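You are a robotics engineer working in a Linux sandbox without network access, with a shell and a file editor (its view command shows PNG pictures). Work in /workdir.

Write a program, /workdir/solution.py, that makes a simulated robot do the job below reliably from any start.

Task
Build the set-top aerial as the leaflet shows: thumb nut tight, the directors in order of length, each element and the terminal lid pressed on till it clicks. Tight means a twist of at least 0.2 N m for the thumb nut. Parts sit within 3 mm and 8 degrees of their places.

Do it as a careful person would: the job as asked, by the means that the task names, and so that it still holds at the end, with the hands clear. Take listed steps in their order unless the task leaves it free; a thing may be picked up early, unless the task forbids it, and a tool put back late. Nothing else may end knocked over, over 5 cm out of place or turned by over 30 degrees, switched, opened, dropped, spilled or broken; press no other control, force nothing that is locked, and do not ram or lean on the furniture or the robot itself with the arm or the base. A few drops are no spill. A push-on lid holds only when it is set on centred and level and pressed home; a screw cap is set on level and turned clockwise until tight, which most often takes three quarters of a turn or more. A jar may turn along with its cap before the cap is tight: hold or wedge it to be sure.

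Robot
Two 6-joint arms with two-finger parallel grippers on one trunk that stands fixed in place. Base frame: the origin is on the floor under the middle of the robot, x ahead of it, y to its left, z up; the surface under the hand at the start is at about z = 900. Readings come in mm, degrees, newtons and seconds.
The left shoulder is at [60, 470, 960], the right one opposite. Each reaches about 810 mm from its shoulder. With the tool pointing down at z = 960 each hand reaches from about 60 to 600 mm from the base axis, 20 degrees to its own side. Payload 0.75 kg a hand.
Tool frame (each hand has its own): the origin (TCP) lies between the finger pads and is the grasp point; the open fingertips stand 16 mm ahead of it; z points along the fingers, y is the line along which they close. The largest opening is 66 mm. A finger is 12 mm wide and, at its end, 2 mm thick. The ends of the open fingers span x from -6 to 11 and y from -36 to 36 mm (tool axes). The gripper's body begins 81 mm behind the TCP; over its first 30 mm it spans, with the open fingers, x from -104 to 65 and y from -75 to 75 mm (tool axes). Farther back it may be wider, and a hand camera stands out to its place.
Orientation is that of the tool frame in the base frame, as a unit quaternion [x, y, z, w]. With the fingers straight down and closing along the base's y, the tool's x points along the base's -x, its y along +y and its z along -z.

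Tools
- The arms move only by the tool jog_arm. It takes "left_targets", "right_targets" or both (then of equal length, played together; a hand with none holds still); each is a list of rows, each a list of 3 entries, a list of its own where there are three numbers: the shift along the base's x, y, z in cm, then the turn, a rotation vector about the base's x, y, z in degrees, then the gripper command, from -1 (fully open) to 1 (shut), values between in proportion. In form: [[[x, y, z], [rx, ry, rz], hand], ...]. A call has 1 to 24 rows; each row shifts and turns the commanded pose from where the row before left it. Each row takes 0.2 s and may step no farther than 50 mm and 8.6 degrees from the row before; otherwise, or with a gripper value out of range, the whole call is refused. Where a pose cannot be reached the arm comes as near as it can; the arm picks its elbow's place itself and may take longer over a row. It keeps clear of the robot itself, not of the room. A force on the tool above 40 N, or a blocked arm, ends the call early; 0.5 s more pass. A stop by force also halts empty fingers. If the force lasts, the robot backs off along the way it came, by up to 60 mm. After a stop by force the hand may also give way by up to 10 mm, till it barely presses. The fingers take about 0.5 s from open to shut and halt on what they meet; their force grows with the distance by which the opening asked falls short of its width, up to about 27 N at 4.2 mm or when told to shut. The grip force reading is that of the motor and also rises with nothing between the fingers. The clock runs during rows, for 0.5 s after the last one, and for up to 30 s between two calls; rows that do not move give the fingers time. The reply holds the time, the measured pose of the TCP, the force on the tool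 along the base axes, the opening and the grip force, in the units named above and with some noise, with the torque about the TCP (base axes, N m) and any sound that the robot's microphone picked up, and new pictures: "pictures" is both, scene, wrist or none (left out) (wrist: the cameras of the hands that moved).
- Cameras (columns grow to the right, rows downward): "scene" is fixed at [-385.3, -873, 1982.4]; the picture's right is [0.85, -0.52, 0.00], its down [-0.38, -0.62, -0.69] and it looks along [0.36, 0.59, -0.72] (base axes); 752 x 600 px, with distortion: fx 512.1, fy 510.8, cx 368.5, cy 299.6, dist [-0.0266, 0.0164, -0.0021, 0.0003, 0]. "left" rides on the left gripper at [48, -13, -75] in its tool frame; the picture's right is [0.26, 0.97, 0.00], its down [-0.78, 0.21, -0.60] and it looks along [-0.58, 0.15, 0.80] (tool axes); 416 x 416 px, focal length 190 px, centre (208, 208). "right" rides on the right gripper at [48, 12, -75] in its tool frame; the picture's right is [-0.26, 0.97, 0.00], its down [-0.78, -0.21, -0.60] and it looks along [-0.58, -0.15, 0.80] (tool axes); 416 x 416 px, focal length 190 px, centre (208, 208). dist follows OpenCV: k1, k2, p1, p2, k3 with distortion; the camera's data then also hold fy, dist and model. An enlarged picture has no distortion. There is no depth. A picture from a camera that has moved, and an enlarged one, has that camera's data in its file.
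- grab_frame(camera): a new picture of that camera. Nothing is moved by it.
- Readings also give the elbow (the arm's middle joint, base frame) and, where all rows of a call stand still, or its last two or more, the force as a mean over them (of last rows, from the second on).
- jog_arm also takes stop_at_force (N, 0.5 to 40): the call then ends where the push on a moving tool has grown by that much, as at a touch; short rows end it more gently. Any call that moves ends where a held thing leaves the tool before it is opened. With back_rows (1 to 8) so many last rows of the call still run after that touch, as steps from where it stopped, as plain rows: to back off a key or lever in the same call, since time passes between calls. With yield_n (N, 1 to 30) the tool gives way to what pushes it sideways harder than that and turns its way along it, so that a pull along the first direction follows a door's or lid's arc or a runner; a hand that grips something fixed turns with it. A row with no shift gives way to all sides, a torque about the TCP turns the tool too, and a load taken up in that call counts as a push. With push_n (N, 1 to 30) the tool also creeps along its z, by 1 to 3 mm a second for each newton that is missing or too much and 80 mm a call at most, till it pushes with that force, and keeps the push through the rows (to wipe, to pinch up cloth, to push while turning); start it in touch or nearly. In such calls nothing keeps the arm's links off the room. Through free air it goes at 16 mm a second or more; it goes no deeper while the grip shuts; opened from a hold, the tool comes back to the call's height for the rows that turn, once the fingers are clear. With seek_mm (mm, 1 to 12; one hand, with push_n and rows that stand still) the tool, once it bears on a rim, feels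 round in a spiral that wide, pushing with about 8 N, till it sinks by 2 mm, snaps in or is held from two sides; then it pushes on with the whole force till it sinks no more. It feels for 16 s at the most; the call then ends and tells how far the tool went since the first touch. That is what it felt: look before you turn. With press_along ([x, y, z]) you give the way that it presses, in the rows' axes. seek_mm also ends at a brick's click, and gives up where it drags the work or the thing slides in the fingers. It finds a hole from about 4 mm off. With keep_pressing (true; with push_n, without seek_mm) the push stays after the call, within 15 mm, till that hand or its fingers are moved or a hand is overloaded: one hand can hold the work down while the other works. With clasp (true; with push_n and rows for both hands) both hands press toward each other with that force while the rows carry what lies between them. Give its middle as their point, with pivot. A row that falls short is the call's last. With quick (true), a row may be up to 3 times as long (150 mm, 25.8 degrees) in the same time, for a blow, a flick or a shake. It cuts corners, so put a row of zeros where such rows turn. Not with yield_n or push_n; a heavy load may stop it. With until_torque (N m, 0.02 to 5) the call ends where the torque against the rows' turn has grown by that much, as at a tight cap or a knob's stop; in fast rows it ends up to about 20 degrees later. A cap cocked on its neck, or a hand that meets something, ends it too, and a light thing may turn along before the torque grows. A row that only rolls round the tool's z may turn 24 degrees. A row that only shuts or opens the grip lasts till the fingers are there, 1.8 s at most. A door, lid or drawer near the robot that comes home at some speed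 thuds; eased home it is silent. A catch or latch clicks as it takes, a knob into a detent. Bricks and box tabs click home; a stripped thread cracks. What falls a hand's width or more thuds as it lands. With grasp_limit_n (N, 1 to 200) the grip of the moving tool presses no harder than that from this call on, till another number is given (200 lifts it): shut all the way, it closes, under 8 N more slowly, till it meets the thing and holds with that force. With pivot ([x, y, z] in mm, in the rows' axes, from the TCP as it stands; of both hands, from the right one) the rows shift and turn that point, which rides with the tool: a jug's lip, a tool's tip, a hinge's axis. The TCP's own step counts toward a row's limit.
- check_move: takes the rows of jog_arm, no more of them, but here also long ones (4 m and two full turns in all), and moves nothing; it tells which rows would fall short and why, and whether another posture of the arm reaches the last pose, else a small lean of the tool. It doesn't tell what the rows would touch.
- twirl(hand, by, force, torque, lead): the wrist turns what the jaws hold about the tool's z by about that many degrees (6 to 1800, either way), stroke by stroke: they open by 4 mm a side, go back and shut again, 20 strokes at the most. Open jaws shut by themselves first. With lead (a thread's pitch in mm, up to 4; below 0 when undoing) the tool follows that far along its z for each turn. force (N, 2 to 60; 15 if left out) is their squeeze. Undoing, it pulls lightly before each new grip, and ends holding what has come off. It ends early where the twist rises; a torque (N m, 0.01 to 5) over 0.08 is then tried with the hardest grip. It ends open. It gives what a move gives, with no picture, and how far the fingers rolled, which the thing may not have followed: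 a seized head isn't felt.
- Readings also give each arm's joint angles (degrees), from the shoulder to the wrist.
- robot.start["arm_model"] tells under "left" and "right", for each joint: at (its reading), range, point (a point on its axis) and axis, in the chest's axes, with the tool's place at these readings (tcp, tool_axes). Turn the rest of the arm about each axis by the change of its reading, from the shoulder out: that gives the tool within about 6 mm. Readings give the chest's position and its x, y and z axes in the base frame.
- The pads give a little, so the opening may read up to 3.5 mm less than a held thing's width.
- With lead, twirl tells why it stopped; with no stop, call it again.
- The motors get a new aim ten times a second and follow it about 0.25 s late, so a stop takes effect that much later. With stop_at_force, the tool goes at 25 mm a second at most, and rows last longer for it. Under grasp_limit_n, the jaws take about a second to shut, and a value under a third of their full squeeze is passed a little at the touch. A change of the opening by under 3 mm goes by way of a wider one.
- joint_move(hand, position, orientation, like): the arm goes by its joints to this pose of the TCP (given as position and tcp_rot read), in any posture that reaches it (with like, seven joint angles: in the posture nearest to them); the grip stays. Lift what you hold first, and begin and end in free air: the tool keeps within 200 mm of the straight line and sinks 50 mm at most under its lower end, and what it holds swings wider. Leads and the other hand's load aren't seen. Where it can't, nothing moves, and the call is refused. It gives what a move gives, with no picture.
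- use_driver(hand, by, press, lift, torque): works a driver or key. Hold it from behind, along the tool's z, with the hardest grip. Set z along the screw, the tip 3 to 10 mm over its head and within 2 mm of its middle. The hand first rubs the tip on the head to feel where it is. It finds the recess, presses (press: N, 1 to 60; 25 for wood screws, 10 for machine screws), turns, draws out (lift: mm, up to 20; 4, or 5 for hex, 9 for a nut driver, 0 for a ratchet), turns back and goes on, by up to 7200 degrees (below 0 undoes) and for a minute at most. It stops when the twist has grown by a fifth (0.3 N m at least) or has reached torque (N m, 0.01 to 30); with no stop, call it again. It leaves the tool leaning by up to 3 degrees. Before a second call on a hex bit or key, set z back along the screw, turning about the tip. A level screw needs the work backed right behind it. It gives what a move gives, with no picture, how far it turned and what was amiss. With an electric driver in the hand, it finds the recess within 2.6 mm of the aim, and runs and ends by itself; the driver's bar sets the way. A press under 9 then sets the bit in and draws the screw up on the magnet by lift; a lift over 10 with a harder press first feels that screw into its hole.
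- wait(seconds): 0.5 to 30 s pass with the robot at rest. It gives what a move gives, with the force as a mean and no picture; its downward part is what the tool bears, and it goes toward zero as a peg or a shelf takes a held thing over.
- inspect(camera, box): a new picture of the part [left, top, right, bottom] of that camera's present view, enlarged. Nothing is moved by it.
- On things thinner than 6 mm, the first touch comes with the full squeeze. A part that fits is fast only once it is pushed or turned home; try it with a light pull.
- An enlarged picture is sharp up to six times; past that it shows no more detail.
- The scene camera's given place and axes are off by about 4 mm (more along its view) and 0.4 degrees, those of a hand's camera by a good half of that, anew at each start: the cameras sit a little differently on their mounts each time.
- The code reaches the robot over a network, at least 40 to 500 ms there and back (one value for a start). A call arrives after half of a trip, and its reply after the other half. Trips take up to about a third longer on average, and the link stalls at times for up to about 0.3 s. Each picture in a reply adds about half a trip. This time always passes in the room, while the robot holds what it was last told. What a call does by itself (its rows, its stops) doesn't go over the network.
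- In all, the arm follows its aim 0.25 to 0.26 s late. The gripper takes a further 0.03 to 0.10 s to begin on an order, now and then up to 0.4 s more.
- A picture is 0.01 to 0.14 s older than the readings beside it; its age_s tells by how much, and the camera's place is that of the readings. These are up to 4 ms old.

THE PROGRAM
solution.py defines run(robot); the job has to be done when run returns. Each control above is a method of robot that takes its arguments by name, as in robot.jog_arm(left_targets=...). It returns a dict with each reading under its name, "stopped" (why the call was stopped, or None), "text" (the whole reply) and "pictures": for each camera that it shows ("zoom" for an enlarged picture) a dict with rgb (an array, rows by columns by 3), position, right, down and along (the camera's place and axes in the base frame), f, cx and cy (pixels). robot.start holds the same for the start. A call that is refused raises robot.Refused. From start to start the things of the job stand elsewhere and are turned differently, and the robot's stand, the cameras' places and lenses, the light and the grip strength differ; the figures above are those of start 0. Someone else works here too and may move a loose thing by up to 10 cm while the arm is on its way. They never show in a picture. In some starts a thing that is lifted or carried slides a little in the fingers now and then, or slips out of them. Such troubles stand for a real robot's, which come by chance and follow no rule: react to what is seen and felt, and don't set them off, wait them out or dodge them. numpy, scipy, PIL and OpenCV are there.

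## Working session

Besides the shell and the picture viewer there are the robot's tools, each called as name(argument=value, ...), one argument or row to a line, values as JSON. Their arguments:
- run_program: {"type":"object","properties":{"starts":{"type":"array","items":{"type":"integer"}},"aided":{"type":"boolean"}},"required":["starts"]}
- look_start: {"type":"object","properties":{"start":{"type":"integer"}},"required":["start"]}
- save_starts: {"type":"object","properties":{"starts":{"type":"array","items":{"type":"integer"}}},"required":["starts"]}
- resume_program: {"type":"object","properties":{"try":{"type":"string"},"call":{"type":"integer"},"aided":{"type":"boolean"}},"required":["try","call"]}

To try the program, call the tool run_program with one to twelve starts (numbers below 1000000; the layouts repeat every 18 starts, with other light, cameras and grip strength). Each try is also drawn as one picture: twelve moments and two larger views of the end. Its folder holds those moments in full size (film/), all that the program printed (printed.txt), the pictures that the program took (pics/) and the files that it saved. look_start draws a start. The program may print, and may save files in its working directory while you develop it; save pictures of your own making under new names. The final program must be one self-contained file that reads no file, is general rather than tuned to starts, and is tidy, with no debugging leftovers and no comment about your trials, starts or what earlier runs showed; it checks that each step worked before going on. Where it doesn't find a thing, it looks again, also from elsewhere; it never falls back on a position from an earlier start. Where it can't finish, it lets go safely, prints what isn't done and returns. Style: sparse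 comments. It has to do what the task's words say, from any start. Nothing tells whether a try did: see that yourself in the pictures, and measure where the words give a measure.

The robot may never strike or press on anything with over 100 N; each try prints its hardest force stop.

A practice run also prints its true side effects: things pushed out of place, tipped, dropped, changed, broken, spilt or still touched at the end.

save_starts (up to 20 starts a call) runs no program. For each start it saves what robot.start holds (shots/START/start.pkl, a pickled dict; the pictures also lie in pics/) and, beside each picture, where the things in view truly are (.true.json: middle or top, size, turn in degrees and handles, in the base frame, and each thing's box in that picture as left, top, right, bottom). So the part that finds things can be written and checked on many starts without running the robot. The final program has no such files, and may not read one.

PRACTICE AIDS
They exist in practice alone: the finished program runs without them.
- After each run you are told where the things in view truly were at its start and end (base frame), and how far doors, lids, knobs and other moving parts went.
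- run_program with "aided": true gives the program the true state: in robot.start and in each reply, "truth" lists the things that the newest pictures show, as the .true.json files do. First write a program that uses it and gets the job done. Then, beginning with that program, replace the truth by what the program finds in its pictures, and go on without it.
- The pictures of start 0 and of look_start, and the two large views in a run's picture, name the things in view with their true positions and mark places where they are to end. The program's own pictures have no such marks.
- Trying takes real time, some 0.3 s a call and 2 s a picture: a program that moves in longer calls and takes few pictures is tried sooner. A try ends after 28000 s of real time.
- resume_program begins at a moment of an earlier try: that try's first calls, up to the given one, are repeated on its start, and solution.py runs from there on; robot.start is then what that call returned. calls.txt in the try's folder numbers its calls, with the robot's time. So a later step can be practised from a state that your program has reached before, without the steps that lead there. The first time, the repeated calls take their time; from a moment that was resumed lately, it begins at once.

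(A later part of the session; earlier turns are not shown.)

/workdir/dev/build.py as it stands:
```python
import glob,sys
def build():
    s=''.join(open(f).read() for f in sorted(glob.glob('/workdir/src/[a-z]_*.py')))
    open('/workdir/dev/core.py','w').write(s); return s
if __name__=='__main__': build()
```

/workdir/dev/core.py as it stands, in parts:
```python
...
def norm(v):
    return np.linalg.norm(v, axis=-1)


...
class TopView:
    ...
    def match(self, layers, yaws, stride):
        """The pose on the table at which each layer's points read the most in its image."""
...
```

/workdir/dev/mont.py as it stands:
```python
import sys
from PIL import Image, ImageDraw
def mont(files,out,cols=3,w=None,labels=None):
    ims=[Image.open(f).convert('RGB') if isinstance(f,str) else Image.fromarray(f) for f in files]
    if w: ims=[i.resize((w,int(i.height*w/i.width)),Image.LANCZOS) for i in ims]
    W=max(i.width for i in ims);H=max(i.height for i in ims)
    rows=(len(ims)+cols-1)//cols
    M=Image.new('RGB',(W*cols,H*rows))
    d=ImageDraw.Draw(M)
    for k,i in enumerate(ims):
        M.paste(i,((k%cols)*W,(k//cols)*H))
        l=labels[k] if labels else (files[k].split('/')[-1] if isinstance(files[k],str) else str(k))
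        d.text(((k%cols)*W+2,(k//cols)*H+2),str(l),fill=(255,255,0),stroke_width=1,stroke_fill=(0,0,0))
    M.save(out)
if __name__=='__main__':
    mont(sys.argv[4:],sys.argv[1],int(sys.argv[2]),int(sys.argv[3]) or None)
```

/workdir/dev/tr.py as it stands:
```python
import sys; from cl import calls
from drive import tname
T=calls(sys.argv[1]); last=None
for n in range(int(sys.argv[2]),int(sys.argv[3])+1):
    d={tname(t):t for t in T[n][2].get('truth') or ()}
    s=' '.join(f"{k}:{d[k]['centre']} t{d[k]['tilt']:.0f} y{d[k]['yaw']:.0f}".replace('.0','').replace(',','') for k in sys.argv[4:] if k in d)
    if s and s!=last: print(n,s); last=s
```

```bash
cd /workdir; cat > dev/presses.py <<'E'
import re,sys,glob,numpy as np
for R in sorted(sum((glob.glob(f'/workdir/runs/{a}*') for a in sys.argv[1:]),[])):
    out=[];cur=None;last=None
    for l in open(R+'/log.txt'):
        m=re.match(r'> *lower (\w+)',l)
        if m and m[1] not in('mast','boom','nut'): low=m[1]; last='low'; pre=''
        m=re.match(r'> *press (\w+) (\d+)',l)
        if m: cur=[m[1][:3]+m[2]+':'+(pre if last=='low' else '')]; last=None; continue
        if l[0]=='#':
            f=re.search(r'F\[(.*?)\]',l); ev=''.join({'snap':'S','pop':'POP'}[w] for w in re.findall('snap|pop',l))
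            if cur is not None and f: cur.append(f'{np.linalg.norm(np.array(f[1].split(),float)):.0f}'+ev)
            elif last=='low': pre+=ev
            elif ev: out.append('('+ev+')')
        if re.match(r'[<!] *press \w+ \d',l): out.append(cur[0]+','.join(cur[1:])); cur=None
    print(R.split('/')[-1],' '.join(out))
E
python dev/presses.py 028 029
```

```text
028_start108 ref10:7S,8,7 dip10:4,12S,2,4 lid10:9,11,11S,1,2 red10:3S,2,2 ora10:4S,0,1 yel10:8S,4,10 gre10:5S,4,4 blu10:7,10S,5,5 pur10:6,10S,4,10 whi10:5,9S,3,3
028_start109 ref10:6S,8,3 dip10:S5,5 lid10:6,13S,3,5 red10:S3,3 ora10:9S,4,8 yel10:10S,9,10 gre10:6S,6,3 blu10:7,12S,8,8 pur10:5,12S,3,14 whi10:4,6S,4,4
028_start110 ref10:8,9S,7,4 dip10:5S,5,8 lid10:4,14,16S,3,2 red10:S9,10 ora10:8S,9,5 yel10:13S,4,3 gre10:6S,7,10 blu10:6,12S,12,10 pur10:9,12,13S,5,11 whi10:5,6,10S,3,5
028_start111 ref10:7S,5,6 dip10:4,11S,4,1 lid10:8,13S,3,2 red10:S10,5 ora10:3S,2,3 yel10:8S,7,6 gre10:7,12,13,16,18,22,6,4 gre15:8S,7,5 blu10:9,11,12,16,17S,7POP,4 blu15:12S,9,10 pur10:5,11S,11,4 whi10:6,10S,7,7
028_start112 ref10:1,5,12S,2,3 dip10:S2,5 lid10:8,9,13S,4,4 red10:11S,4POP,3 red15:5S,5,2 ora5:7S,7,5 yel10:9S,3,2 gre10:11S,10,11 blu10:2,11S,5,4 pur10:7,13S,3,7 whi10:9,13S,6,12
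028_start113 ref10:5S,5,3 dip5:12,6,10,9 dip10:S4,3 lid10:7,6,8S,7,4 red10:5S,2,8 ora10:11S,4POP,4 ora15:4S,4,2 yel10:7,14,16,17,18,24,7,6 yel15:11S,2,2 gre10:9S,5,5 blu5:3,12S,6,3 pur10:6,11,13,10,17,14,11,6 pur15:4,6,11S,6,5 whi10:13,15,14,12,15,12,7,8 whi10:6,12S,4POP,4 whi15:3,5,8S,6,4
028_start114 ref5:10,10S,4,7 dip10:4S,4,5 lid5:4,12,8,0 lid15:11,13,13S,3,8 red5:2,15S,5,13 ora10:S13,7 yel10:5,13S,7,6 gre10:6,10S,7,9 blu10:3,4S,1,2 pur10:2,3,6S,3,2 whi10:5,4,7S,4,3
028_start116 ref10:3,8,8S,6,5 dip10:S3,4 lid10:4,12S,4,4 red10:6,10,10,15,19,20,6,6 red15:5S,8,3 ora10:9,11,14,16,17,19,8,3 ora15:2S,6,9 yel10:5,8,10,11,17,18,9,3 yel15:8,10,10S,5,4 gre10:6S,8,5 blu10:6S,8,3 pur10:8,11S,4,11 whi10:3S,6,2
028_start117 ref10:4,11S,4,4 dip10:8S,5,4 lid10:7,14,15S,8,9 red10:6S,6,5 ora10:6,9S,3POP,3S yel10:5S,7,6 gre10:10,12S,6,9 blu10:11S,11,9 pur10:6,9S,2,2 whi10:12,11S,3,10
028_start125 ref10:2,7S,3,2 dip10:9S,4,4 lid10:5,14,11,16,18,19S,8,6POP (POPS) lid15:13,16,16,17,18,14,17,23,26,6,6 lid15:9,14,14,16,17,18,19,24,26,3,3 lid15:11,13,14,18,15,17,16,17,27,6,2 lid15:11,14,17,13,13,16,14,17,21,5,8 lid15:12,15,17,13,18,21,19,16,19,3,2 lid15:12,14,16,15,16,16,19,17,24,7,2 lid15:11,12,12,13,15,17,16,17,25,2,7 lid15:12,15,13,13,13,20,21,21,18,10,8
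029_start131 
029_start132 ref10:11S,10,6 dip5:5S,6,6 lid10:8,14,13S,8,14 red10:5S,7,8 ora5:7,11S,5,2 yel10:6S,10,9 gre5:2,3,9,1
029_start133 ref10:6,11,11S,2,3 dip10:S2,6 lid10:10,13S,4,3 red10:S2,1 ora10:8S,4,5 yel10:S2,12 gre10:5S,10,8
029_start136 ref10:9,8S,2,3 dip10:3S,2,3 lid10:8,13,14S,7,4 red10:11S,5,5 ora10:9S,12POP,8 ora15:6S,9POP,11 (S) ora15:12,17,20,25,25,28,35,38,5POP,2,2
029_start137 ref10:2,10S,4,3 dip10:2S,1,1 lid10:12,13,13S,3,3 red10:S3,2 ora10:9S,6POP,3 ora15:12S,3,4 yel10:6S,2,3 gre10:11S,5,1 blu10:6,11S,11,2 pur10:13,13S,6,4 whi10:2,5,9S,5,6
029_start138 ref10:2,9S,5,4 dip10:2,10S,4,3 lid10:7S,5,5 red10:9,14,15,13,15,18,7,2 red15:6S,7,7 ora10:7S,4,5 yel10:S6,4 gre10:12S,3,3 blu10:7S,5,5 pur10:6,12,15,15,13S,6,8 whi10:3,5,11S,7,6
029_start139 ref10:3,8S,3,2 dip10:2S,3,3 lid10:8,12S,9,7 red10:5S,7,7 ora10:4S,9,10 yel10:13S,3,2 gre10:6,16S,5,5 blu10:4,13S,3,2 pur10:1,3,4,11S,3,3
029_start140 ref10:4,6,12S,9,7 dip5:8,9,5,2 dip10:S4,6 lid10:12,13S,2,2 red10:5S,8,7 ora10:9S,5,4 yel10:13S,3,8 gre10:13S,3,4 blu10:11S,5,11 pur10:3,14,13S,5,5 whi5:5,5,2,1 whi15:12S,5,5
029_start141 ref10:5,6S,2,1 dip10:4S,1,5 lid10:4,7,12S,1,2 red10:S5,4 ora10:S10,8 yel10:4S,7,7 gre10:5S,3,8 blu10:6,11S,11,6 pur10:4,9S,5,10 whi10:9S,2,2
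029_start142 ref10:4,10S,2,2 dip10:S4,5 lid10:6,11,14S,3,2 red10:S2,1 ora10:2S,2,1 yel10:6S,2,2 gre10:13,13,15,13,17,19,9,4 gre15:10S,10,4 blu10:11S,5,2 pur10:12,10S,3,4 whi10:6,10S,4,11
029_start143 ref10:2,6,11S,2,2 dip10:8S,3,4 lid10:9,11S,3,2 red10:4S,5,4 ora10:7S,14,6 yel10:12S,7,8 gre10:5S,5,5 blu10:10S,9,8 pur10:2,4,11S,6,7 whi10:3,8S,3,3
```

```bash
cd /workdir; for r in runs/02[89]*; do dev/ov $(basename $r) | tr '\n' ' ' | sed 's/| [a-z_]*@[0-9]* [.H]*//g' | cut -c1-420; echo; done
```

```text
-- 028_start108 AAF <745 The aerial is built.> 747 

-- 028_start109 AAAF <763 The aerial is built.> 766 

-- 028_start110 AHHAAAF <837 The aerial is built.> 840 

-- 028_start111 AHAAFP[pop 750] P <840 The aerial is built.> 843 

-- 028_start112 AAF[pop 557] P <788 The aerial is built.> 790 

-- 028_start113 AAHHA <152 no free spot for boom.> A+A+A+AAF <554 right hand is held up.> FHH.[pop 743] PPPF.[pop 1042] P <1062 The aerial is built.> 1064 

-- 028_start114 AHA <92 right hand is held up.> AHH+AF <440 reflector is not where it was.> F.P <631 orange is not where it was.> F. <859 The aerial is built.> 862 

-- 028_start116 A <67 no grasp serves for dipole.> A+AAFPPP <889 The aerial is built.> 893 

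-- 028_start117  <60 there is no place to build aerial.> +AAA <103 lid is not where it was.> A <227 boom sits badly in fingers.> FHH..F[pop 688]  <875 The aerial is built.> 879 

-- 028_start125 F[pop 419] [pop 420] PP <449 no hand gets at dipole.> PP+PP+PP+PP+PP+PP+PP <654 Stopped: no hand gets at dipole. Not done: red, orange, yellow, green, blue, purple, white.> 658 

-- 029_start131 AA <83 white slipped out of fingers.> [thud 84]  <195 white is nowhere to be seen.> ++375 

-- 029_start132 AHAA <135 foot is not where it was.> AF758 

-- 029_start133 AA <257 nut is not where it was.> F.F <435 reflector is not where it was.> F. <549 lid sits badly in fingers.> FH <573 no free way for left arm.> F.829 

-- 029_start136 AHAA <225 nut is not where it was.> F.F[pop 604] P[pop 619] P[pop 640] P <647 no hand gets at orange.> P+P+P+P+P+P+P <661 Stopped: no hand gets at orange. Not done: yellow, green, blue, purple, white.> 663 

-- 029_start137 AAA <105 lid is not where it was.> AAF[pop 627] P <686 yellow sits badly in fingers.> FHH. <894 The aerial is built.> 897 

-- 029_start138 FP <782 The aerial is built.> 784 

-- 029_start139 AHAA <284 nut is not where it was.> FF767 

-- 029_start140 AAAAFP <814 The aerial is built.> 817 

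-- 029_start141 AAHHF <889 The aerial is built.> 893 

-- 029_start142 AHA <88 lid is not where it was.> A+AFP <792 The aerial is built.> 795 

-- 029_start143 F <662 The aerial is built.> 665 
```

```bash
cd /workdir; dev/lg 029_start131 40 62 1 | head -50; cat src/i_room.py
```

```text
#41 R [291.5 -30.4 1124.0] F[-1.5 -1.8 -2.3] w66.1/0.0 
#43 R [269.4 -370.9 1192.4] F[3.1 2.0 3.0] w66.1/0.1 
43 <survey -> 53s
43 = foot (578.2 -35.6 900.1 y-114 t0.5) 0.51 [d[-4.6 7.3 1.1] y-114 t0.0]
43 = mast (447.7 -287.2 909.4 y-1 t0.1) 0.49 [d[-3.4 5.8 1.4] y-1 t0.0]
43 = boom (354.3 119.6 900.0 y-86 t0.8) 0.68 [d[-6.8 4.6 -0. ] y-87 t0.0]
43 = nut (389.2 -298.6 907.1 y14 t56.3) 0.77 [d[-3. 4.9 0.3] y143 t50.0]
43 = reflector (526.3 -427.1 925.0 y-92 t0.2) 0.65 [d[-2.8 6.9 1. ] y-92 t0.0]
43 = dipole (528.6 -367.0 924.8 y-92 t0.8) 0.65 [d[-2.4 6.9 0.8] y-92 t0.0]
43 = lid (512.5 -279.0 913.2 y48 t0.9) 0.48 [d[-2.5 6. -0.8] y47 t0.0]
43 = director board (520.6 353.2 899.9 y92 t0.1) 0.64 [old d[-9.4 7.2 -0.1] y-89 t0.0]
43 = fittings board (529.3 -347.7 900.0 y-92 t0.0) 0.60 [old d[-2.7 6.3 0. ] y-92 t0.0]
43 = red (520.5 353.1 924.2 y92 t0.7) 0.66 [d[-9.5 7.1 0.2] y-89 t0.0]
43 = orange (535.8 158.9 909.3 y108 t0.9) 0.65 [d[-7.2 6.9 0.3] y108 t0.0]
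43 = yellow (495.7 303.4 917.5 y-85 t10.3) 0.59 [d[-8.7 7.3 0.4] y-86 t10.0]
43 = green (519.3 389.1 924.1 y-88 t0.7) 0.68 [d[-9.7 7.1 0.1] y-89 t0.0]
43 = blue (524.1 245.2 924.2 y92 t0.3) 0.63 [d[-8.9 7.2 0.2] y-89 t0.0]
43 = purple (484.1 509.4 910.7 y41 t13.3) 0.66 [d[-10.5 6.6 -0.4] y40 t13.0]
43 = white (332.9 124.1 909.6 y-122 t91.6) 0.59 [d[-7.5 5.4 0.6] y-168 t90.0]
43 > locate mast
#44 R [371.0 -276.8 1157.2] F[-0.2 0.0 2.1] w66.1/0.0 
#46 R [420.1 -366.8 1096.9] F[-7.4 -0.5 -4.1] w66.1/0.0 
#47 R [446.6 -435.9 1108.0] F[-7.9 2.5 -3.7] w66.1/0.1 
48 < examine mast [] -> True (448.1 -287.6 908.4 y-1 t0.3) s0.60 [d[-3.2 5.6 0.4] y-1 t0.0] 
48 > locate lid
#49 R [459.6 -378.4 1027.4] F[5.4 -0.2 -0.7] w66.1/0.0 
#51 R [457.2 -208.4 1060.5] F[-5.1 -5.5 -1.9] w66.1/0.1 
52 < examine lid [] -> True (511.5 -279.2 913.7 y48 t0.1) s0.59 [d[-3.5 5.8 -0.3] y47 t0.0] 
52 == set_foot call 52 time 103 real 458 cpu 56
52 > set_foot 
52 > choose_site 
52 < choose_site -> [(384.8 -81.6 900.0 y90 t0.0)  [orange white boom]] 40s
52 > clear orange (384.8 -81.6 900.0 y90 t0.0) 
52 > locate orange
#53 L [469.1 246.2 1113.3] F[-5.9 2.4 -2.3] w66.2/0.1 
#55 R [488.2 -44.2 1080.3] F[3.7 3.2 0.7] w66.1/0.3 
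56 < examine orange [] -> True (535.1 158.8 909.7 y108 t0.3) s0.78 [d[-7.9 6.8 0.7] y108 t0.0] 
56 > move_aside orange [foot mast boom nut reflector] 
56 > fetch orange 
56 > grip left orange (0.0 6.8 17.7 y-90 t160.0) 18
#57 L [519.3 159.5 986.8] F[-5.2 4.6 -1.3] w33.8/0.0 
#58 L [522.3 146.8 959.9] F[-8.2 7.3 -2.9] w33.8/0.1 
#60 L [528.1 149.4 945.8] F[10.8 -8.1 -0.4] w33.8/0.1 
#61 L [533.8 149.2 924.3] F[-1.1 2.6 1.6] w33.8/0.1 
#62 L [535.6 151.2 927.9] F[10.3 -8.1 1.2] w33.8/0.1 


# ---------------------------------------------------------------- keeping clear

FINGER_BALLS = np.array([(x, y + radius, z, radius) for xs, y, z, radius in [
    ((-0.5, 3.5, 7.5), 0, 15, 1.2), ((-1.5, 3, 7.7), 0.3, 10.5, 2.1), ((-2.8, 2.5, 7.7), 0.8, 4.5, 3),
    ((-3.5, 7.5), 1.7, -4, 4.4), ((-6.5, 7.5), 3, -16, 6.2), ((-9.5, 9.5), 4.5, -31, 8.5),
    ((-11, 11), 6.3, -48, 11), ((-8, 8), 7, -68, 11)] for x in xs])
PALM_BALLS = np.array([(x, y, -94, 18) for x in (-15, 15) for y in (-62, -33, 33, 62)] + [
    (0, 0, -112, 36), (0, 0, -150, 38), (0, 0, -195, 45), (-45, 0, -120, 33), (-75, 0, -120, 34), (45, 0, -92, 27)])
PLATFORM_FRONT, PLATFORM_TOP = 160.0, 930.0
FAR = 45.0


def hand_balls(opening):
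    """Balls (x, y, z, radius) that fill the hand, in the tool frame."""
    finger = FINGER_BALLS + (0, opening / 2, 0, 0)
    return np.r_[finger, finger * (1, -1, 1, 1), PALM_BALLS]


def placed(T, balls):
    centres = apply(T, balls[:, :3])
    return np.concatenate([centres, np.broadcast_to(balls[:, 3:], centres.shape[:-1] + (1,))], -1)


def arm_balls(arm, q, cargo):
    """The balls that ride with the tool, then those of the arm's links, for joint angles q."""
    elbow, wrist, tool = forward(q, arm.base, arm.side)
    link = np.outer(np.arange(-300, -40, 50), (0, 0, 1, 0)) + (0, 0, 0, 42)
    return np.concatenate([placed(tool, cargo), placed(wrist, link), placed(elbow, link[2:] - (60, 0, 0, 0))], -2)


def cargo_of(arm):
    held = placed(arm.held.local, arm.held.shape.balls) if arm.held else np.zeros((0, 4))
    return np.r_[hand_balls(max(arm.width, arm.opening)), held]


def gaps(balls, others):
    """Each ball's distance to the nearest of the others."""
    flat = balls.reshape(-1, 4)
    return ((cdist(flat[:, :3], others[:, :3]) - others[:, 3]).min(1) - flat[:, 3]).reshape(balls.shape[:-1])


class Room:
    """The table's front edge, and the distance to everything on the table that is no part of the job."""

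    STEP, HEIGHT = 10, 250

    def __init__(self, ground, edge, bodies, views):
        self.edge, skip = edge, self.STEP // ground.STEP
        grid, taken = ground.grid[::skip, ::skip], ground.covered(edge, bodies, 30)[::skip, ::skip]
        taken = ndimage.binary_fill_holes(ndimage.grey_closing(taken.astype(np.uint8), 6))
        heights = taken * np.minimum(80 + 25 * ndimage.distance_transform_edt(taken), self.HEIGHT)
        for cap in self.bottle_caps(views):
            heights[norm(grid[..., :2] - cap[:2]) < 36] = cap[2] + 15 - TABLE
        self.field = ndimage.distance_transform_edt(np.arange(0, 350, self.STEP) >= heights[..., None], self.STEP) - 3

    def bottle_caps(self, views):
        """A clear bottle shows only as a coloured cap that hangs in the air."""
        low, high = np.r_[WORK_LOW[:2], TABLE + 140], np.r_[620, WORK_HIGH[1], TABLE + self.HEIGHT]
        votes = Votes(views, [PAINTS["warm"], PAINTS["cool"]], low, high, 8)
        sure = (votes.shares.sum(-1) > 0.55) & (votes.witnesses > 2)
        labels, _ = ndimage.label(sure, np.ones((3, 3, 3)))
        return [votes.grid[box][sure[box]].mean(0) for box in ndimage.find_objects(labels) if sure[box].sum() > 30]

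    def inset(self, points):
        """How far points lie behind the table's front edge."""
        return (points - self.edge[:3, 3]) @ self.edge[:3, 0]

    def clutter(self, points):
        cells = np.moveaxis(points - np.r_[WORK_LOW[:2], TABLE], -1, 0) / self.STEP
        platform = np.maximum(points[..., 0] - PLATFORM_FRONT, points[..., 2] - PLATFORM_TOP)
        pole = norm(points[..., :2]) - 80
        return np.minimum.reduce([ndimage.map_coordinates(self.field, cells, order=1, mode="nearest"), platform, pole])


class Obstacles:
    """The room, some bodies and some balls, as they stand at one moment."""

    def __init__(self, room, bodies, balls=()):
        self.room, self.balls = room, balls
        self.solids = [(body.shape, inv(body.pose)) for body in bodies]
        skins = [apply(body.pose, body.shape.cloud) for body in bodies]
        self.owners = np.repeat(np.arange(len(skins)), [len(skin) for skin in skins])
        self.tree = cKDTree(np.concatenate(skins))

    def from_bodies(self, points):
        distance, nearest = self.tree.query(points, distance_upper_bound=2 * FAR, eps=0.05)
        close = np.nonzero(distance < 8)[0]
        owners = self.owners[nearest[close]]
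        for owner in np.unique(owners):
            (shape, back), index = self.solids[owner], close[owners == owner]
            distance[index] = shape.distance(apply(back, points[index]))
        return distance

    def clearance(self, balls, floor=TABLE):
        """Each ball's distance to the nearest obstacle."""
        flat = balls.reshape(-1, 4)
        points = flat[:, :3]
        free = np.minimum.reduce([self.from_bodies(points), self.room.clutter(points) - 6, points[:, 2] - floor])
        free -= flat[:, 3]
        if len(self.balls):
            near = np.all((points > self.balls[:, :3].min(0) - 140) & (points < self.balls[:, :3].max(0) + 140), 1)
            free[near] = np.minimum(free[near], gaps(flat[near], self.balls))
        return np.minimum(free, FAR).reshape(balls.shape[:-1])

    def spare(self, arm, tools, cargo):
        """The clearance of each tool pose beyond a margin that grows with bulk; it is -1 where things touch."""
        spare, reached = np.full(tools.shape[:-2], -99.0), arm.margin(tools) > 0
        if reached.any():
            balls = arm_balls(arm, arm.ik(tools[reached]), cargo)
            clearance, wanted = self.clearance(balls), np.minimum(0.35 * balls[..., 3], 7)
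            short = np.minimum(clearance, 0) + np.clip(clearance / wanted, 0, 1) - 1
            spare[reached] = np.maximum(clearance - wanted, short).min(-1)
        return spare


class Route:
    """Joint angles to pass through, so that the arm and what it holds stay clear on the way to a goal."""

    MARGIN = 22.0
    LEVERS = np.array([1, 1, 0.8, 0.4, 0.4, 0.3])

    def __init__(self, arm, goal, obstacles):
        self.arm, self.obstacles, self.cargo = arm, obstacles, cargo_of(arm)
        self.ends = np.array([arm.q, arm.ik(goal)])
        self.end_balls = arm_balls(arm, self.ends, self.cargo)
        self.end_clearance = obstacles.clearance(self.end_balls)
        self.end_inset = obstacles.room.inset(arm.fk(self.ends)[:, :3, 3]).min()

    def free(self, q, growth):
        balls = arm_balls(self.arm, q, self.cargo)
        away = norm(balls[:, None, :, :3] - self.end_balls[..., :3])
        wanted = np.minimum((0.8 * self.end_clearance - 1.5 + growth * away).min(1), self.MARGIN)
        wanted = np.minimum(wanted, (self.end_clearance - 1 + growth * away).min(1))
        over_table = self.obstacles.room.inset(balls[:, 0, :3]) > min(self.end_inset - 15, 50)
        return np.all(self.obstacles.clearance(balls) >= wanted, 1) & (over_table | (not self.arm.held))

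    def passable(self, a, b, growth):
        rough = arm_balls(self.arm, np.linspace(a, b, 6), self.cargo[::3])
        steps = np.linspace(a, b, 3 + int(norm(np.diff(rough, axis=0)).sum(0).max() / 9))[1:-1]
        return self.free(steps[::6], growth).all() and self.free(steps, growth).all()

    def stations(self, count):
        """Places to pass through: above and behind both ends, and scattered between them."""
        tools = self.arm.fk(self.ends)
        near = [self.arm.ik(shift(z=up) @ tools @ shift(z=-back))
                for up, back in ((30, 0), (70, 0), (120, 0), (170, 0), (0, 40), (0, 90), (60, 60))]
        near += [self.ends - (0, lean, -bend, 0, 0, 0) for lean, bend in ((10, 0), (22, 0), (15, 15), (30, 20))]
        near = np.concatenate(near)
        a, b = near[CHANCE.integers(len(near), size=(2, count))]
        scatter = CHANCE.normal(size=(count, 6)) / self.LEVERS * CHANCE.uniform(0, 5 + count / 30, (count, 1))
        q = np.r_[near, a + (b - a) * np.clip(CHANCE.uniform(-0.7, 1.2, (count, 6)), 0, 1) + scatter]
        return q[np.all((q > JOINT_LOW + 3) & (q < JOINT_HIGH - 3), 1)]

    def find(self):
        if self.passable(*self.ends, 0.15):
            return self.ends[1:]
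        for count, growth in ((60, 0.15), (250, 0.08), (500, 0.03)):
            nodes = self.stations(count)
            nodes = np.r_[self.ends, nodes[self.free(nodes, growth)]]
            lengths = cdist(nodes * self.LEVERS, nodes * self.LEVERS) + 12
            for _ in range(count):
                before = dijkstra(lengths, indices=0, return_predecessors=True)[1]
                chain = [1]
                while chain[0] > 0:
                    chain.insert(0, before[chain[0]])
                if chain[0] < 0:
                    break
                legs = (leg for leg in zip(chain, chain[1:]) if not self.passable(*nodes[list(leg)], growth))
                blocked = next(legs, None)
                if blocked is None:
                    return nodes[chain[1:]]
                lengths[blocked] = lengths[blocked[::-1]] = np.inf
                lengths[list(blocked)] += 3
        raise NoWay(f"no free way for the {self.arm.name} arm")
```

```bash
cd /workdir; dev/lg 029_start131 70 86 1 | head -50; cd dev; python tr.py 029_start131 76 86 white boom | head -40; grep -l "slipped" ../runs/*/log.txt
```

```text
#70 L [398.8 428.0 941.3] F[1.3 0.3 3.8] w16.9/22.1 
#71 L [400.0 428.0 930.9] F[0.6 1.7 9.7] w16.9/21.7 
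#72 L [400.0 427.3 928.6] F[0.3 0.9 3.2] w32.9/0.0 
#73 L [402.1 438.5 960.1] F[0.2 -0.3 -4.2] w32.9/0.0 
73 < put_down orange  -> (385.6 426.4 909.2 y-11 t0.3) s0.64 [d[-9.4 6.4 0.2] y-12 t0.0] 
73 > clear white (384.8 -81.6 900.0 y90 t0.0) 
73 > locate white
#74 R [335.4 -19.1 1033.9] F[6.8 7.3 1.2] w66.1/0.0 
#76 L [361.5 259.6 1061.2] F[2.5 -0.9 -0.7] w32.9/0.0 
77 < examine white [] -> True (332.5 123.3 908.5 y100 t89.8) s0.53 [d[-7.9 4.6 -0.5] y-168 t90.0] 
77 > move_aside white [foot mast boom nut reflector] 
77 > fetch white 
77 > grip left white (11.0 36.8 7.0 y90 t90.0) 5
#78 L [319.0 149.8 953.5] F[-2.9 3.6 -0.8] w21.3/0.0 
#80 L [319.7 150.8 941.8] F[0.7 -0.8 3.4] w21.3/0.0 
#81 L [320.9 149.8 919.1] F[1.0 -0.8 2.9] w21.3/0.1 
#82 L [322.2 150.5 918.3] F[2.4 -1.4 5.6] w4.8/21.7 
#83 L [321.7 150.9 945.7] F[0.8 0.0 -4.1] w0.0/16.6 
83 ! fetch white  :: the white slipped out of the fingers
83 ! move_aside white [foot mast boom nut reflector]  :: the white slipped out of the fingers
83 ! clear white (384.8 -81.6 900.0 y90 t0.0)  :: the white slipped out of the fingers
83 PRINT Trying again: the white slipped out of the fingers.
83 > withdraw 
#84 L [321.8 150.4 946.8] F[1.0 -1.4 -2.8] w15.8/0.2 ['heard: thud']
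#85 L [321.0 151.7 981.7] F[-0.5 -0.1 -3.5] w15.8/0.1 
85 > clear white (384.8 -81.6 900.0 y90 t0.0) 
85 > locate white
76 white:[338 118 909] t90 y-168 boom:[361 115 907] t0 y-87
82 white:[338 118 909] t90 y116 boom:[361 115 907] t0 y-87
83 white:[332 124 916] t90 y106 boom:[361 115 907] t0 y-87
84 white:[286 31 11] t14 y-46 boom:[361 115 907] t0 y-87
../runs/022_start0/log.txt
../runs/026_start0/log.txt
../runs/026_start12/log.txt
../runs/026_start4/log.txt
../runs/026_start7/log.txt
../runs/029_start131/log.txt
```

```bash
cd /workdir; for r in 022_start0 026_start0 026_start12 026_start4 026_start7; do echo "-- $r"; grep -B7 -m1 "slipped" runs/$r/log.txt | cut -c1-150; grep -c "PRINT.*slipped" runs/$r/log.txt; done; ls runs/029_start131; cat runs/029_start131/printed.txt | tail -5
```

```text
-- 022_start0
<  grip right mast (1.5 0.0 104.9 y180 t170.0) 23.80 ->  (378.4 -293.8 902.2 y-8 t0.7) s0.51 [true d[-1.  -0.4  2.2] y172 t0.0] 
#148 jog_  R [381.4 -292.1 1054.3] F[1.0 1.7 -4.2] w22.8/26.6   
#149 insp right    
<  feel mast [v149] ->  (378.1 -294.2 944.1 y-9 t2.2) s0.42 [true d[ 0.4 -1.2 10. ] y171 t2.0] 
> insert mast
>  carry mast <(2, 4, 4)>
#150 jog_  R [449.0 -209.2 1078.9] F[9.9 4.6 4.1] w0.2/20.7  stopped in row 20 (right hand): the held thing left the tool; the commanded pose is now t
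!  carry mast <(2, 4, 4)> :: the mast slipped out of the fingers
0
-- 026_start0
#622 jog_  R [484.6 -552.0 940.3] F[0.5 -0.8 4.2] w31.4/26.9   
<  grip right dipole (0.0 -1.6 23.4 y90 t170.0) 32 ->  (482.7 -547.0 918.1 y85 t10.7) s0.61 [true d[ 0.9 -1.2  0.9] y-95 t10.0] 
#623 jog_  R [485.8 -551.4 966.6] F[0.3 -0.2 -3.7] w31.4/27.3   
< fetch dipole <(2, 356)> -> 8  
> insert dipole
>  carry dipole <(2, 4, 4)>
#624 jog_  R [468.1 -544.3 995.6] F[3.5 -1.5 2.3] w0.1/19.4  stopped in row 7 (right hand): the held thing left the tool; the commanded pose is now th
!  carry dipole <(2, 4, 4)> :: the dipole slipped out of the fingers
1
-- 026_start12
<   watch red 1 -> False (396.6 -178.6 1054.8 y-5 t90.4) s0.22 [true d[-1.6 -4.1  2.8] y176 t1.0] 
#581 jog_  R [395.4 -184.7 1076.8] F[-5.3 -2.4 -3.4] w16.9/32.9   
>   carry red <(2, 4, 4)>
#582 jog_  L [267.4 376.5 1191.1] F[3.7 -1.3 3.2] w20.5/0.1   
<    rest left ->   
#583 jog_  R [403.8 -143.8 1131.2] F[1.2 3.2 3.2] w16.9/33.6   
#584 jog_  R [384.9 -169.2 1046.0] F[1.2 1.5 1.4] w4.8/33.1   
!   carry red <(2, 4, 4)> :: the red slipped out of the fingers
1
-- 026_start4
#532 jog_  R [436.1 -320.2 918.1] F[-4.3 -2.0 -0.5] w22.9/33.0   
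<  grip right nut (5.7 -1.5 19.8 y165 t165.0) 24.80 ->  (426.3 -316.9 900.1 y-10 t1.4) s0.77 [true d[-3.7  0.3 -0.4] y133 t1.0] 
#533 jog_  R [435.4 -322.1 949.4] F[0.9 1.3 -3.9] w22.9/33.0   
< fetch nut <(2, 228)> -> 84  
> insert nut
>  carry nut <(12, 4, 4)>
#534 jog_  R [456.7 -216.3 1007.5] F[1.7 1.1 0.9] w0.1/18.9  stopped in row 8 (right hand): the held thing left the tool; the commanded pose is now th
!  carry nut <(12, 4, 4)> :: the nut slipped out of the fingers
1
-- 026_start7
<    feel reflector [v631 v632] ->  (362.5 -224.2 1074.4 y-24 t77.9) s0.16 [true d[6.5 4.4 0.7] y121 t6.0] 
<    track boom [v631 v632] -> True (383.5 -42.8 1008.8 y75 t0.6) s0.59 [true d[0.5 1.2 1.8] y74 t1.0] 
<   watch reflector 1 -> False (362.1 -224.4 1074.8 y-25 t78.0) s0.15 [true d[6.1 4.4 1.2] y121 t6.0] 
#633 jog_  R [334.6 -251.5 1101.6] F[-1.8 -3.7 -5.0] w10.7/32.8   
>   carry reflector <(2, 4, 4)>
#634 jog_  R [325.5 -255.6 1196.2] F[5.8 1.3 1.8] w10.7/33.4   
#635 jog_  R [326.4 -250.4 1110.0] F[2.7 0.0 24.7] w2.8/33.2   
!   carry reflector <(2, 4, 4)> :: the reflector slipped out of the fingers
1
calls.pkl
calls.txt
cases.pkl
ck_52_set_foot.pkl
film
film.png
log.txt
pics
printed.txt
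rec
solution.py
start.pkl
                                  ~~~~~~~~~^^^^^^
TypeError: 'NoneType' object is not subscriptable

4 prints: the white slipped out of the fingers. | the white is nowhere to be seen.
calls 375 real 1905 cpu 283 mem 446
```

```bash
cd /workdir; dev/lg 029_start133 528 580 | cut -c1-150 | head -60; dev/lg 029_start139 278 292 | cut -c1-150| head -20
```

```text
529 < examine lid [] -> True (407.1 -321.6 907.3 y-114 t0.7) s0.65 [d[ 2.1 -1.6 1.3] y-114 t0.0] 
529 > fetch lid 
529 > grip right lid (7.1 0.0 16.7 y180 t160.0) 43.80
535 > insert lid
541 < feel lid [v537 v541] -> (361.2 -207.2 1065.5 y82 t2.3) s0.39 [d[ 1.2 -0.3 0.5] y-98 t2.0] 
541 < track dipole [v537 v541] -> True (362.9 -208.9 1020.2 y83 t1.4) s0.52 [d[ 1.9 -0. -0.8] y82 t1.0] 
541 < watch lid 1 -> True (361.1 -207.1 1065.3 y82 t2.4) s0.38 [d[ 1. -0.2 0.3] y-98 t2.0] 2s
548 < feel lid [v543 v545 v548] -> (363.4 -217.1 1043.1 y83 t42.1) s0.37 [d[ 0.6 -5.8 -8. ] y-98 t1.0] 
548 < track dipole [v543 v545 v548] -> True (362.4 -208.0 1021.4 y82 t1.5) s0.36 [d[1.4 0.8 0.4] y82 t1.0] 
548 < watch lid 2 -> True (363.6 -217.2 1043.1 y83 t42.1) s0.38 [d[ 0.8 -5.8 -8. ] y-98 t1.0] 3s
549 ! carry lid  :: the lid sits badly in the fingers
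549 ! line_up lid 0 :: the lid sits badly in the fingers
549 ! insert lid :: the lid sits badly in the fingers
549 PRINT Trying again: the lid sits badly in the fingers.
549 > withdraw 
550 > find_aerial 
556 < track foot [v553 v556] -> True (379.2 -110.3 899.0 y82 t0.0) s0.29 [d[ 3.2 -1.3 -0. ] y82 t0.0] 
556 < review foot -> True 
562 < track mast [v559 v562] -> True (379.1 -110.3 912.1 y82 t1.7) s0.42 [d[ 2.3 -2. -0.4] y-98 t1.0] 
562 < review mast -> True 
567 < track boom [v564 v567] -> True (384.6 -63.4 1009.0 y82 t2.3) s0.46 [d[ 1.5 -1.6 0. ] y82 t1.0] 
567 < review boom -> True 
567 < find_aerial -> 3s
567 > locate lid
567 > fetch lid 
567 > hand_over lid 
573 < feel lid [v571 v573] -> (312.9 36.3 1045.2 y-27 t50.8) s0.45 [d[-0. 0.7 -0. ] y154 t51.0] 
573 ! hand_over lid  :: no free way for the left arm
573 ! fetch lid  :: no free way for the left arm
573 PRINT Trying again: no free way for the left arm.
573 > withdraw 
573 > put_down lid 
577 < feel lid [v577] -> (515.7 -481.7 939.4 y65 t0.6) s0.86 [d[ 2.7 -1.7 0.9] y-115 t1.0] 
284 < track nut [v281 v284] -> False (316.7 -60.8 1027.3 y87 t0.0) s0.64 [d[-11.3 -27.8 0.3] y120 t3.0] 
284 ! tighten :: the nut is not where it was
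284 PRINT Trying again: the nut is not where it was.
284 > withdraw 
286 > tighten 
286 > find_aerial 
291 < track foot [v288 v291] -> False (316.8 -63.6 899.7 y86 t0.3) s0.66 [d[-10.3 -30.6 0.7] y118 t0.0] 
291 < review foot -> False 
291 > locate foot
```

```bash
cd /workdir; cat dev/off.py; cat src/f_fit.py
```

```text
import sys,glob,pickle,time; sys.path.insert(0,'/workdir/dev')
import build; build.build()
from core import *
import core
from scipy.optimize import least_squares
from mont import mont
np.set_printoptions(precision=2,suppress=True,linewidth=200)
class Fake:
    def __init__(s,start): s.start=start
def rig_of(run):
    import os
    f=run+'/start.pkl'
    if not os.path.exists(f): f='/workdir/shots/%s/start.pkl'%run.split('start')[-1]
    return Rig(Fake(pickle.load(open(f,'rb'))))
def views_of(run,rig,tag=None,lo=0,hi=99999):
    out=[]
    for x in sorted(glob.glob(run+'/rec/*.pkl')):
        n=int(x.split('/')[-1][:4])
        if not lo<=n<=hi: continue
        d=pickle.load(open(x,'rb'))
        if d['cam']=='scene' or (tag and d['tag']!=tag): continue
        d['rgb']=cv2.imread(x[:-3]+'png')[...,::-1].copy()
        keep=rig.state; rig.state=d['state']; [a.read_motors() for a in rig.arms]; v=View(rig.arms[d['cam']=='right'],d); rig.state=keep; [a.read_motors() for a in rig.arms]; v.n=n; v.state=d['state']; out.append(v)
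    return out
def load8(s,base='008'):
    run=f'/workdir/runs/008_start{s}'; rig=rig_of(run); E,P=pickle.load(open(run+'/cal.pkl','rb'))
    for a,e in zip(rig.arms,E): a.errors=e
    rig.points=P
    V=views_of(run,rig)
    for a in rig.arms: balance(a,[v for v in V if v.f<200])
    return rig,(V if base=='008' else views_of(run.replace('008',base),rig))
def draw(v,bodies,others=(),k=2,crop=None,gamma=1):
    im=cv2.resize((255*(v.rgb/255)**gamma).astype(np.uint8),None,fx=k,fy=k,interpolation=cv2.INTER_CUBIC); U=[]
    for b in bodies:
        t=Trace(b,v,[*bodies,*others],1.5,next((t.slide for t in b.traces if t.view is v),np.zeros(2)),most=9999)
        if len(t.points)<1: continue
        t.errors(.5); U.append(t.uv)
        for u,s in zip(t.uv,t.support): cv2.circle(im,tuple(np.round((u*k-.5)*4).astype(int)),5,(int(255*(1-s)),int(255*s),0 if s>.5 else 255),-1,cv2.LINE_AA,2)
    if crop and U:
        U=np.concatenate(U)*k; c=(U.min(0)+U.max(0))/2; h=min((U.max(0)-U.min(0)).max()/2+15,208*k); c=np.clip(c,h,416*k-h)
        im=cv2.resize(im[int(c[1]-h):int(c[1]+h),int(c[0]-h):int(c[0]+h)],(crop,crop),interpolation=cv2.INTER_AREA)
    elif crop: im=cv2.resize(im,(crop,crop))
    return im
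NM={'lid':'cap','aerial foot':'foot','thumb nut':'nut','terminal lid':'lid'}
def truth_pose(t,shape): return shift(*t['centre'][:2],np.mean(t['foot_top_z']))@spin(2,t['yaw'])@shift(*-(shape.low+shape.high)/2)
SH=part_shapes(); LEN={v:k for k,v in DIRECTORS.items()}
def tname(t): return LEN[int(max(t['size']))] if t['name']=='director' else NM.get(t['name'],t['name'])
def truth_hyps(t):
    sh=SH[tname(t)]; c=(sh.low+sh.high)/2; C=shift(*t['centre'][:2],np.mean(t['foot_top_z']))
    out=[]
    for az in (np.arange(0,360,15) if t['tilt']%180>1 else [0,90]):
        R=spin(2,az)@spin(0,t['tilt'])@spin(2,-az)
        for y in ([t['yaw']-heading(R[:3,0])] if abs(R[2,0])<.95 else np.arange(0,360,6)): out.append(C@spin(2,y)@R@pose(-c))
    return out
def aligned(s,base='008'):
    """views + truth poses moved into the calibrated frame"""
    rig,V=load8(s,base); gt=pickle.load(open(f'/workdir/runs/008_start{s}/gt.pkl','rb')); T={tname(t):t for t in rig.state['truth']}
    N=[n for n in gt if n not in('boom','foot','reflector','dipole')]
    P=np.array([Body(n,SH[n],gt[n][0]).middle for n in N]); Q=np.array([(*T[n]['centre'][:2],np.mean(T[n]['foot_top_z'])) for n in N])
    x=least_squares(lambda x:(apply(shift(*x[:3])@spin(2,x[3]),Q)-P).ravel(),np.zeros(4),loss='soft_l1',f_scale=.3).x; G=shift(*x[:3])@spin(2,x[3])
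    for v in V: v.pose=inv(G)@v.pose; v.eye=v.pose[:3,3]
    return rig,V,T
def rectify(v,T,xs,ys,z,axes=(0,1,2)):
    G=np.zeros((len(ys),len(xs),3)); G[...,axes[0]]=xs; G[...,axes[1]]=ys[:,None]; G[...,axes[2]]=z; G=apply(T,G.reshape(-1,3)).reshape(G.shape)
    uv=v.project(G); return sample(v.rgb,uv),v.sees(uv)&(v.depth(G)>0)
def builder_of(run,ck='*'):
    import drive
    run=sorted(glob.glob(f'/workdir/runs/{run}*'))[0]; s=pickle.load(open(sorted(glob.glob(f'{run}/ck_{ck}_*.pkl'),key=lambda f:int(f.split('ck_')[1].split('_')[0]))[-1],'rb'))
    b=Builder(Fake(s['start'])); drive.restore(b,s); b.run=run; np.set_printoptions(precision=2); return b
def show(ims,cols=4):
    import os
    os.path.exists('/workdir/tmp/a.png') and os.remove('/workdir/tmp/a.png')
    ims=list(ims)+[0*ims[0]]*(-len(ims)%cols); cv2.imwrite('/workdir/tmp/a.png',np.vstack([np.hstack(ims[i:i+cols]) for i in range(0,len(ims),cols)])[...,::-1])
def cases_of(run):
    f=open(sorted(glob.glob(f'/workdir/runs/{run}*'))[0]+'/cases.pkl','rb'); out=[]
    try:
        while 1: out.append(pickle.load(f))
    except EOFError: return out
def at_case(b,c):
    import drive
    room=b.room
    for x in b.bodies.values(): x.holder=None
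    drive.restore(b,c[3]); b.room=room; b.state.update(c[4]); [a.read_motors() for a in b.arms]
    return [b.bodies[x] if isinstance(x,str) and x in b.bodies else [views_of(b.run,b,None,n,n)[0] for n in x] if isinstance(x,list) else x for x in c[2]]
def cal_quality(b,full=False):
    O=pickle.load(open(b.run+'/obs.pkl','rb')); P=np.array([b.arms[o['side']].fk(o['q']+b.arms[o['side']].errors[:6])@b.arms[o['side']].mount for o in O])
    d=np.einsum('nij,nj->ni',P[:,:3,:3],[o['ray'] for o in O]); c=np.array([o['c'] for o in O]); side=np.array([o['side'] for o in O])
    def res(x):
        w=apply(shift(400,0,900)@pose(x[:3],rot(x[3:]))@shift(-400,0,-900),c)-P[:,:3,3]; return d*np.sum(w*d,1)[:,None]-w
    x=least_squares(lambda x:res(x).ravel(),np.zeros(6),loss="soft_l1").x; r=res(x); hi=c[:,2]>990
    if full: return O,r
    return f'med {np.median(norm(r)):.2f} p90 {np.percentile(norm(r),90):.2f} gauge {x} hi L {r[hi&(side==0)].mean(0)} R {r[hi&(side==1)].mean(0)}'
def ref_errors(b):
    O=pickle.load(open(b.run+'/obs.pkl','rb')); out=[]
    for side,arm in enumerate(b.arms):
        o=[x for x in O if x['side']==side]; q=np.array([x['q'] for x in o]); ray=np.array([x['ray'] for x in o]); c=np.array([x['c'] for x in o]); e0=arm.errors.copy(); e1=e0.copy(); e1[:6]=e1[9:]=0
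        def res(e):
            arm.errors=e; P=arm.fk(q+e[:6])@arm.mount; d=np.einsum('nij,nj->ni',P[:,:3,:3],ray); w=c-P[:,:3,3]
            return np.r_[2.5*(w-d*np.sum(w*d,1)[:,None]).ravel(),(e-e1)/Calibration.SPREAD[:17]]
        out.append(least_squares(res,e0,loss='soft_l1').x); arm.errors=e0
    return np.concatenate(out)


# ---------------------------------------------------------------- fitting shapes to pictures

class Body:
    """A shape at a pose: in the room, or in the tool frame of the arm that holds it."""

    def __init__(self, name, shape, where=None, holder=None):
        self.name, self.shape, self.local, self.holder = name, shape, where, holder
        self.support, self.traces, self.score = 0.0, [], 0.0

    def adopt(self, guess):
        self.local = levelled(guess.local, guess.local[2, 3]) if self.name == "foot" else guess.local
        self.support, self.traces = guess.support, guess.traces

    @property
    def pose(self):
        return self.holder.tool @ self.local if self.holder else self.local

    @property
    def middle(self):
        return apply(self.pose, (self.shape.low + self.shape.high) / 2)

    def carrier(self, view):
        return view.tools[self.holder] if self.holder else np.eye(4)

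    def pose_in(self, view):
        return self.carrier(view) @ self.local

    def at(self, where):
        return Body(self.name, self.shape, where, self.holder)


@functools.cache
def hand_shape(opening):
    solids = [*both_fingers(FINGER, opening), block(56, 150, (-110, -81)), block(60, 60, (-230, -81)),
              block((-104, 0), 50, (-150, -90)), block((25, 65), 44, (-105, -72))]
    return Shape([("black", corners, 0) for corners in solids], step=25)


def sharpest(views, point, count):
    showing = [v for v in views if v.depth(point) > 40 and v.sees(v.project(point), 8)]
    return sorted(showing, key=lambda v: norm(point - v.eye) / v.f)[:count]


def in_sight(view, points, bodies):
    """Indices of the points that lie in the picture with no body and no hand before them."""
    index = np.nonzero(view.sees(view.project(points)) & (view.depth(points) > 25))[0]
    other = view.arm.rig.other(view.arm)
    for body in [*bodies, Body("hand", hand_shape(round(view.widths[other])), np.eye(4), other)]:
        back, shape = inv(body.pose_in(view)), body.shape
        local, eye = apply(back, points[index]), apply(back, view.eye)
        cuts = (np.stack([shape.low, shape.high])[:, None] - local) / (eye - local + 1e-9)
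        hidden = np.maximum(cuts.min(0).max(1), 0) < np.minimum(cuts.max(0).min(1), 1)
        if hidden.any():
            hidden[hidden] = shape.hides(local[hidden], eye)
            index = index[~hidden]
    return index


class Trace:
    """A body's edges in one view, each with the contrast peaks found across it."""

    STEPS = np.arange(-12, 13)

    def __init__(self, body, view, bodies, reach, slide, most=260):
        self.body, self.view, self.slide, where = body, view, slide, body.pose_in(view)
        points, along, weight = body.shape.outline(apply(inv(where), view.eye))
        points += np.outer(0.4 * body.shape.edges[4] * (weight == ROD), where[2, :3])  # rods mirror the table below
        index = np.nonzero((weight > 0) & view.sees(view.project(apply(where, points))))[0]
        index = index[::len(index) // most + 1]
        self.index = index = index[in_sight(view, apply(where, points[index]), bodies)]
        self.points, self.weight = points[index], weight[index]
        world = apply(where, self.points)
        self.uv, self.scale = view.project(world), view.depth(world) / view.f
        if not len(index):
            return
        tangent = unit(view.project(world + along[index] @ where[:3, :3].T) - self.uv)
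        self.normal, self.uv = tangent[:, ::-1] * (-1, 1), self.uv + slide / self.scale[:, None]
        pixel = np.median(self.scale)
        self.stride = stride = max(reach / pixel / 10, 0.5)
        across = self.uv[:, None] + self.normal[:, None] * self.STEPS[:, None] * stride
        rod, paint = self.weight == ROD, body.shape.edges[5][index, None]
        flank = np.where(rod, 1.45 * body.shape.edges[4][index], 1.0) / self.scale
        flank = (np.hypot(flank, 1.2)[:, None] * self.normal)[:, None]
        before, after = view.tone(across[:, 1:-1] - flank, stride), view.tone(across[:, 1:-1] + flank, stride)
        strip = sum(view.tone(across + k * tangent[:, None] * max(stride, 1), stride) for k in (-0.6, 0.6)) / 2
        response = contrast(strip[:, 2:], strip[:, :-2]) / min(stride, 1)
        inside, outside = likeness(before, paint), likeness(after, paint)
        fitting = np.where(self.weight[:, None] == CONTOUR, 0.25 + 0.75 * inside - 0.2 * outside * (1 + inside),
                           0.3 + 0.7 * np.maximum(inside, outside))
        if rod.any():
            before, core, after = (view.tone(across[rod, 1:-1] + k * flank[rod], 1 / pixel) for k in (-1, 0, 1))
            response[rod] = np.maximum(contrast(core, (before + after) / 2) - 0.4 * contrast(before, after), 0)
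            fitting[rod] = 0.15 + 0.85 * likeness(core, paint[rod])
        left, middle, right = response[:, :-2], response[:, 1:-1], response[:, 2:]
        peak = (middle > left) & (middle >= right)
        self.places = (self.STEPS[2:-2] + peak * 0.5 * (left - right) / (left + right - 2 * middle - 1e-9)) * stride
        self.strength = peak * middle ** 2.2 / (middle ** 2 + 0.045 ** 2) * fitting[:, 1:-1]

    def votes(self, slides):
        """How much contrast the edges would lie on for each of these slides of the view."""
        profile = np.pad(ndimage.convolve1d(np.minimum(self.strength, 0.6), (0.25, 0.75, 1, 0.75, 0.25)), ((0, 0), (1, 1)))
        steps = np.clip(np.round(slides @ self.normal.T / (self.scale * self.stride)), -11, 11).astype(int)
        return profile[np.arange(len(profile)), steps + 11] @ self.weight

    def errors(self, tolerance):
        """Distances in mm to the likeliest peaks, their weights, and how they change with pose and slide."""
        view, carrier, where = self.view, self.body.carrier(self.view), self.body.pose_in(self.view)
        world = apply(where, self.points)
        uv = view.project(world)
        moved = np.sum((uv - self.uv + self.slide / self.scale[:, None]) * self.normal, 1)
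        gaps = (self.places - moved[:, None]) * self.scale[:, None]
        width = np.hypot(tolerance, 0.6 * self.scale)
        merit = self.strength / (1 + (gaps / width[:, None]) ** 2) ** 2
        best = np.arange(len(gaps)), merit.argmax(1)
        inward = -np.sum(self.normal * (uv - view.centre), 1) / view.f
        pull = np.c_[self.normal, inward] @ view.pose[:3, :3].T
        change = np.c_[pull @ carrier[:3, :3], np.radians(np.cross(world - where[:3, 3], pull)) @ carrier[:3, :3]]
        self.support = np.minimum(merit[best] / 0.6, 1)
        return gaps[best], self.weight * self.support / (2 * width) ** 2, np.c_[change, self.normal]


def support(traces, play=4.0):
    """The share of the edges that the pictures bear out; a view that had to slide far counts for little."""
    borne_out = sum(t.support @ t.weight / (1 + (norm(t.slide) / play) ** 4) for t in traces)
    return borne_out / (sum(t.weight.sum() for t in traces) + 5)


SEARCH = np.array([point for point in itertools.product(np.linspace(-1, 1, 21), repeat=2) if norm(point) < 1.01])


def fit(bodies, views, others=(), reaches=(6, 3, 1.5), leeway=(10, 10, 10, 10, 10, 10), search=False):
    """Moves the bodies onto the edges in the views. Each view may slide a little as a whole."""
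    first, count, holder = [b.local for b in bodies], 6 * len(bodies), bodies[0].holder
    slides = np.zeros((len(views), 2))
    play = np.repeat([0.15 if view.arm is holder else 0.7 for view in views], 2)
    stiffness = np.r_[np.resize(np.array(leeway, float), count), play] ** -2
    for stage, reach in enumerate(reaches):
        traces = {(i, j): Trace(body, view, [*bodies, *others], reach, slides[j])
                  for i, body in enumerate(bodies) for j, view in enumerate(views)}
        traces = {key: trace for key, trace in traces.items() if len(trace.points) > 5}
        searching = search and not stage
        for (_, j), trace in traces.items() if searching else ():
            slides[j] = reach * SEARCH[np.argmax((trace.votes(reach * SEARCH) + 0.1) * (1 - 0.15 * norm(SEARCH)))]
        for share in (0.25, 0.2, 0.15, 0.12) if searching else (0.6, 0.45, 0.3, 0.2):
            drift = np.r_[np.concatenate([offset(b.local, f) for b, f in zip(bodies, first)]), slides.ravel()]
            H, g = np.diag(stiffness), -stiffness * drift
            for (i, j), trace in traces.items():
                gap, weight, change = trace.errors(reach * share)
                k = np.r_[6 * i:6 * i + 6, count + 2 * j:count + 2 * j + 2]
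                H[np.ix_(k, k)] += change.T @ (change * weight[:, None])
                g[k] += change.T @ (gap * weight)
            step = np.linalg.solve(H, g)
            slides += step[count:].reshape(-1, 2)
            for i, body in enumerate(bodies):
                body.local = nudged(body.local, step[6 * i:6 * i + 6])
    for i, body in enumerate(bodies):
        body.traces = [trace for key, trace in traces.items() if key[0] == i]
        body.support = support(body.traces)


def refit(body, starts, views, others, leeway, doubt):
    """The best fit from several starts; doubt tells how much support a pose forfeits by being unlikely."""
    def merit(guess):
        return guess.support - doubt(guess.local)

    tries = []
    for start, reach in itertools.product(starts, (3.5, 9)):
        tries.append(body.at(start))
        fit(tries[-1:], views, others, (reach, 2.5), leeway, search=reach > 5)
    tries = sorted(tries, key=merit)[-4:]
    for guess in tries:
        fit([guess], views, others, (3, 1.5, 1.2), leeway)
    return max(tries, key=merit)
```

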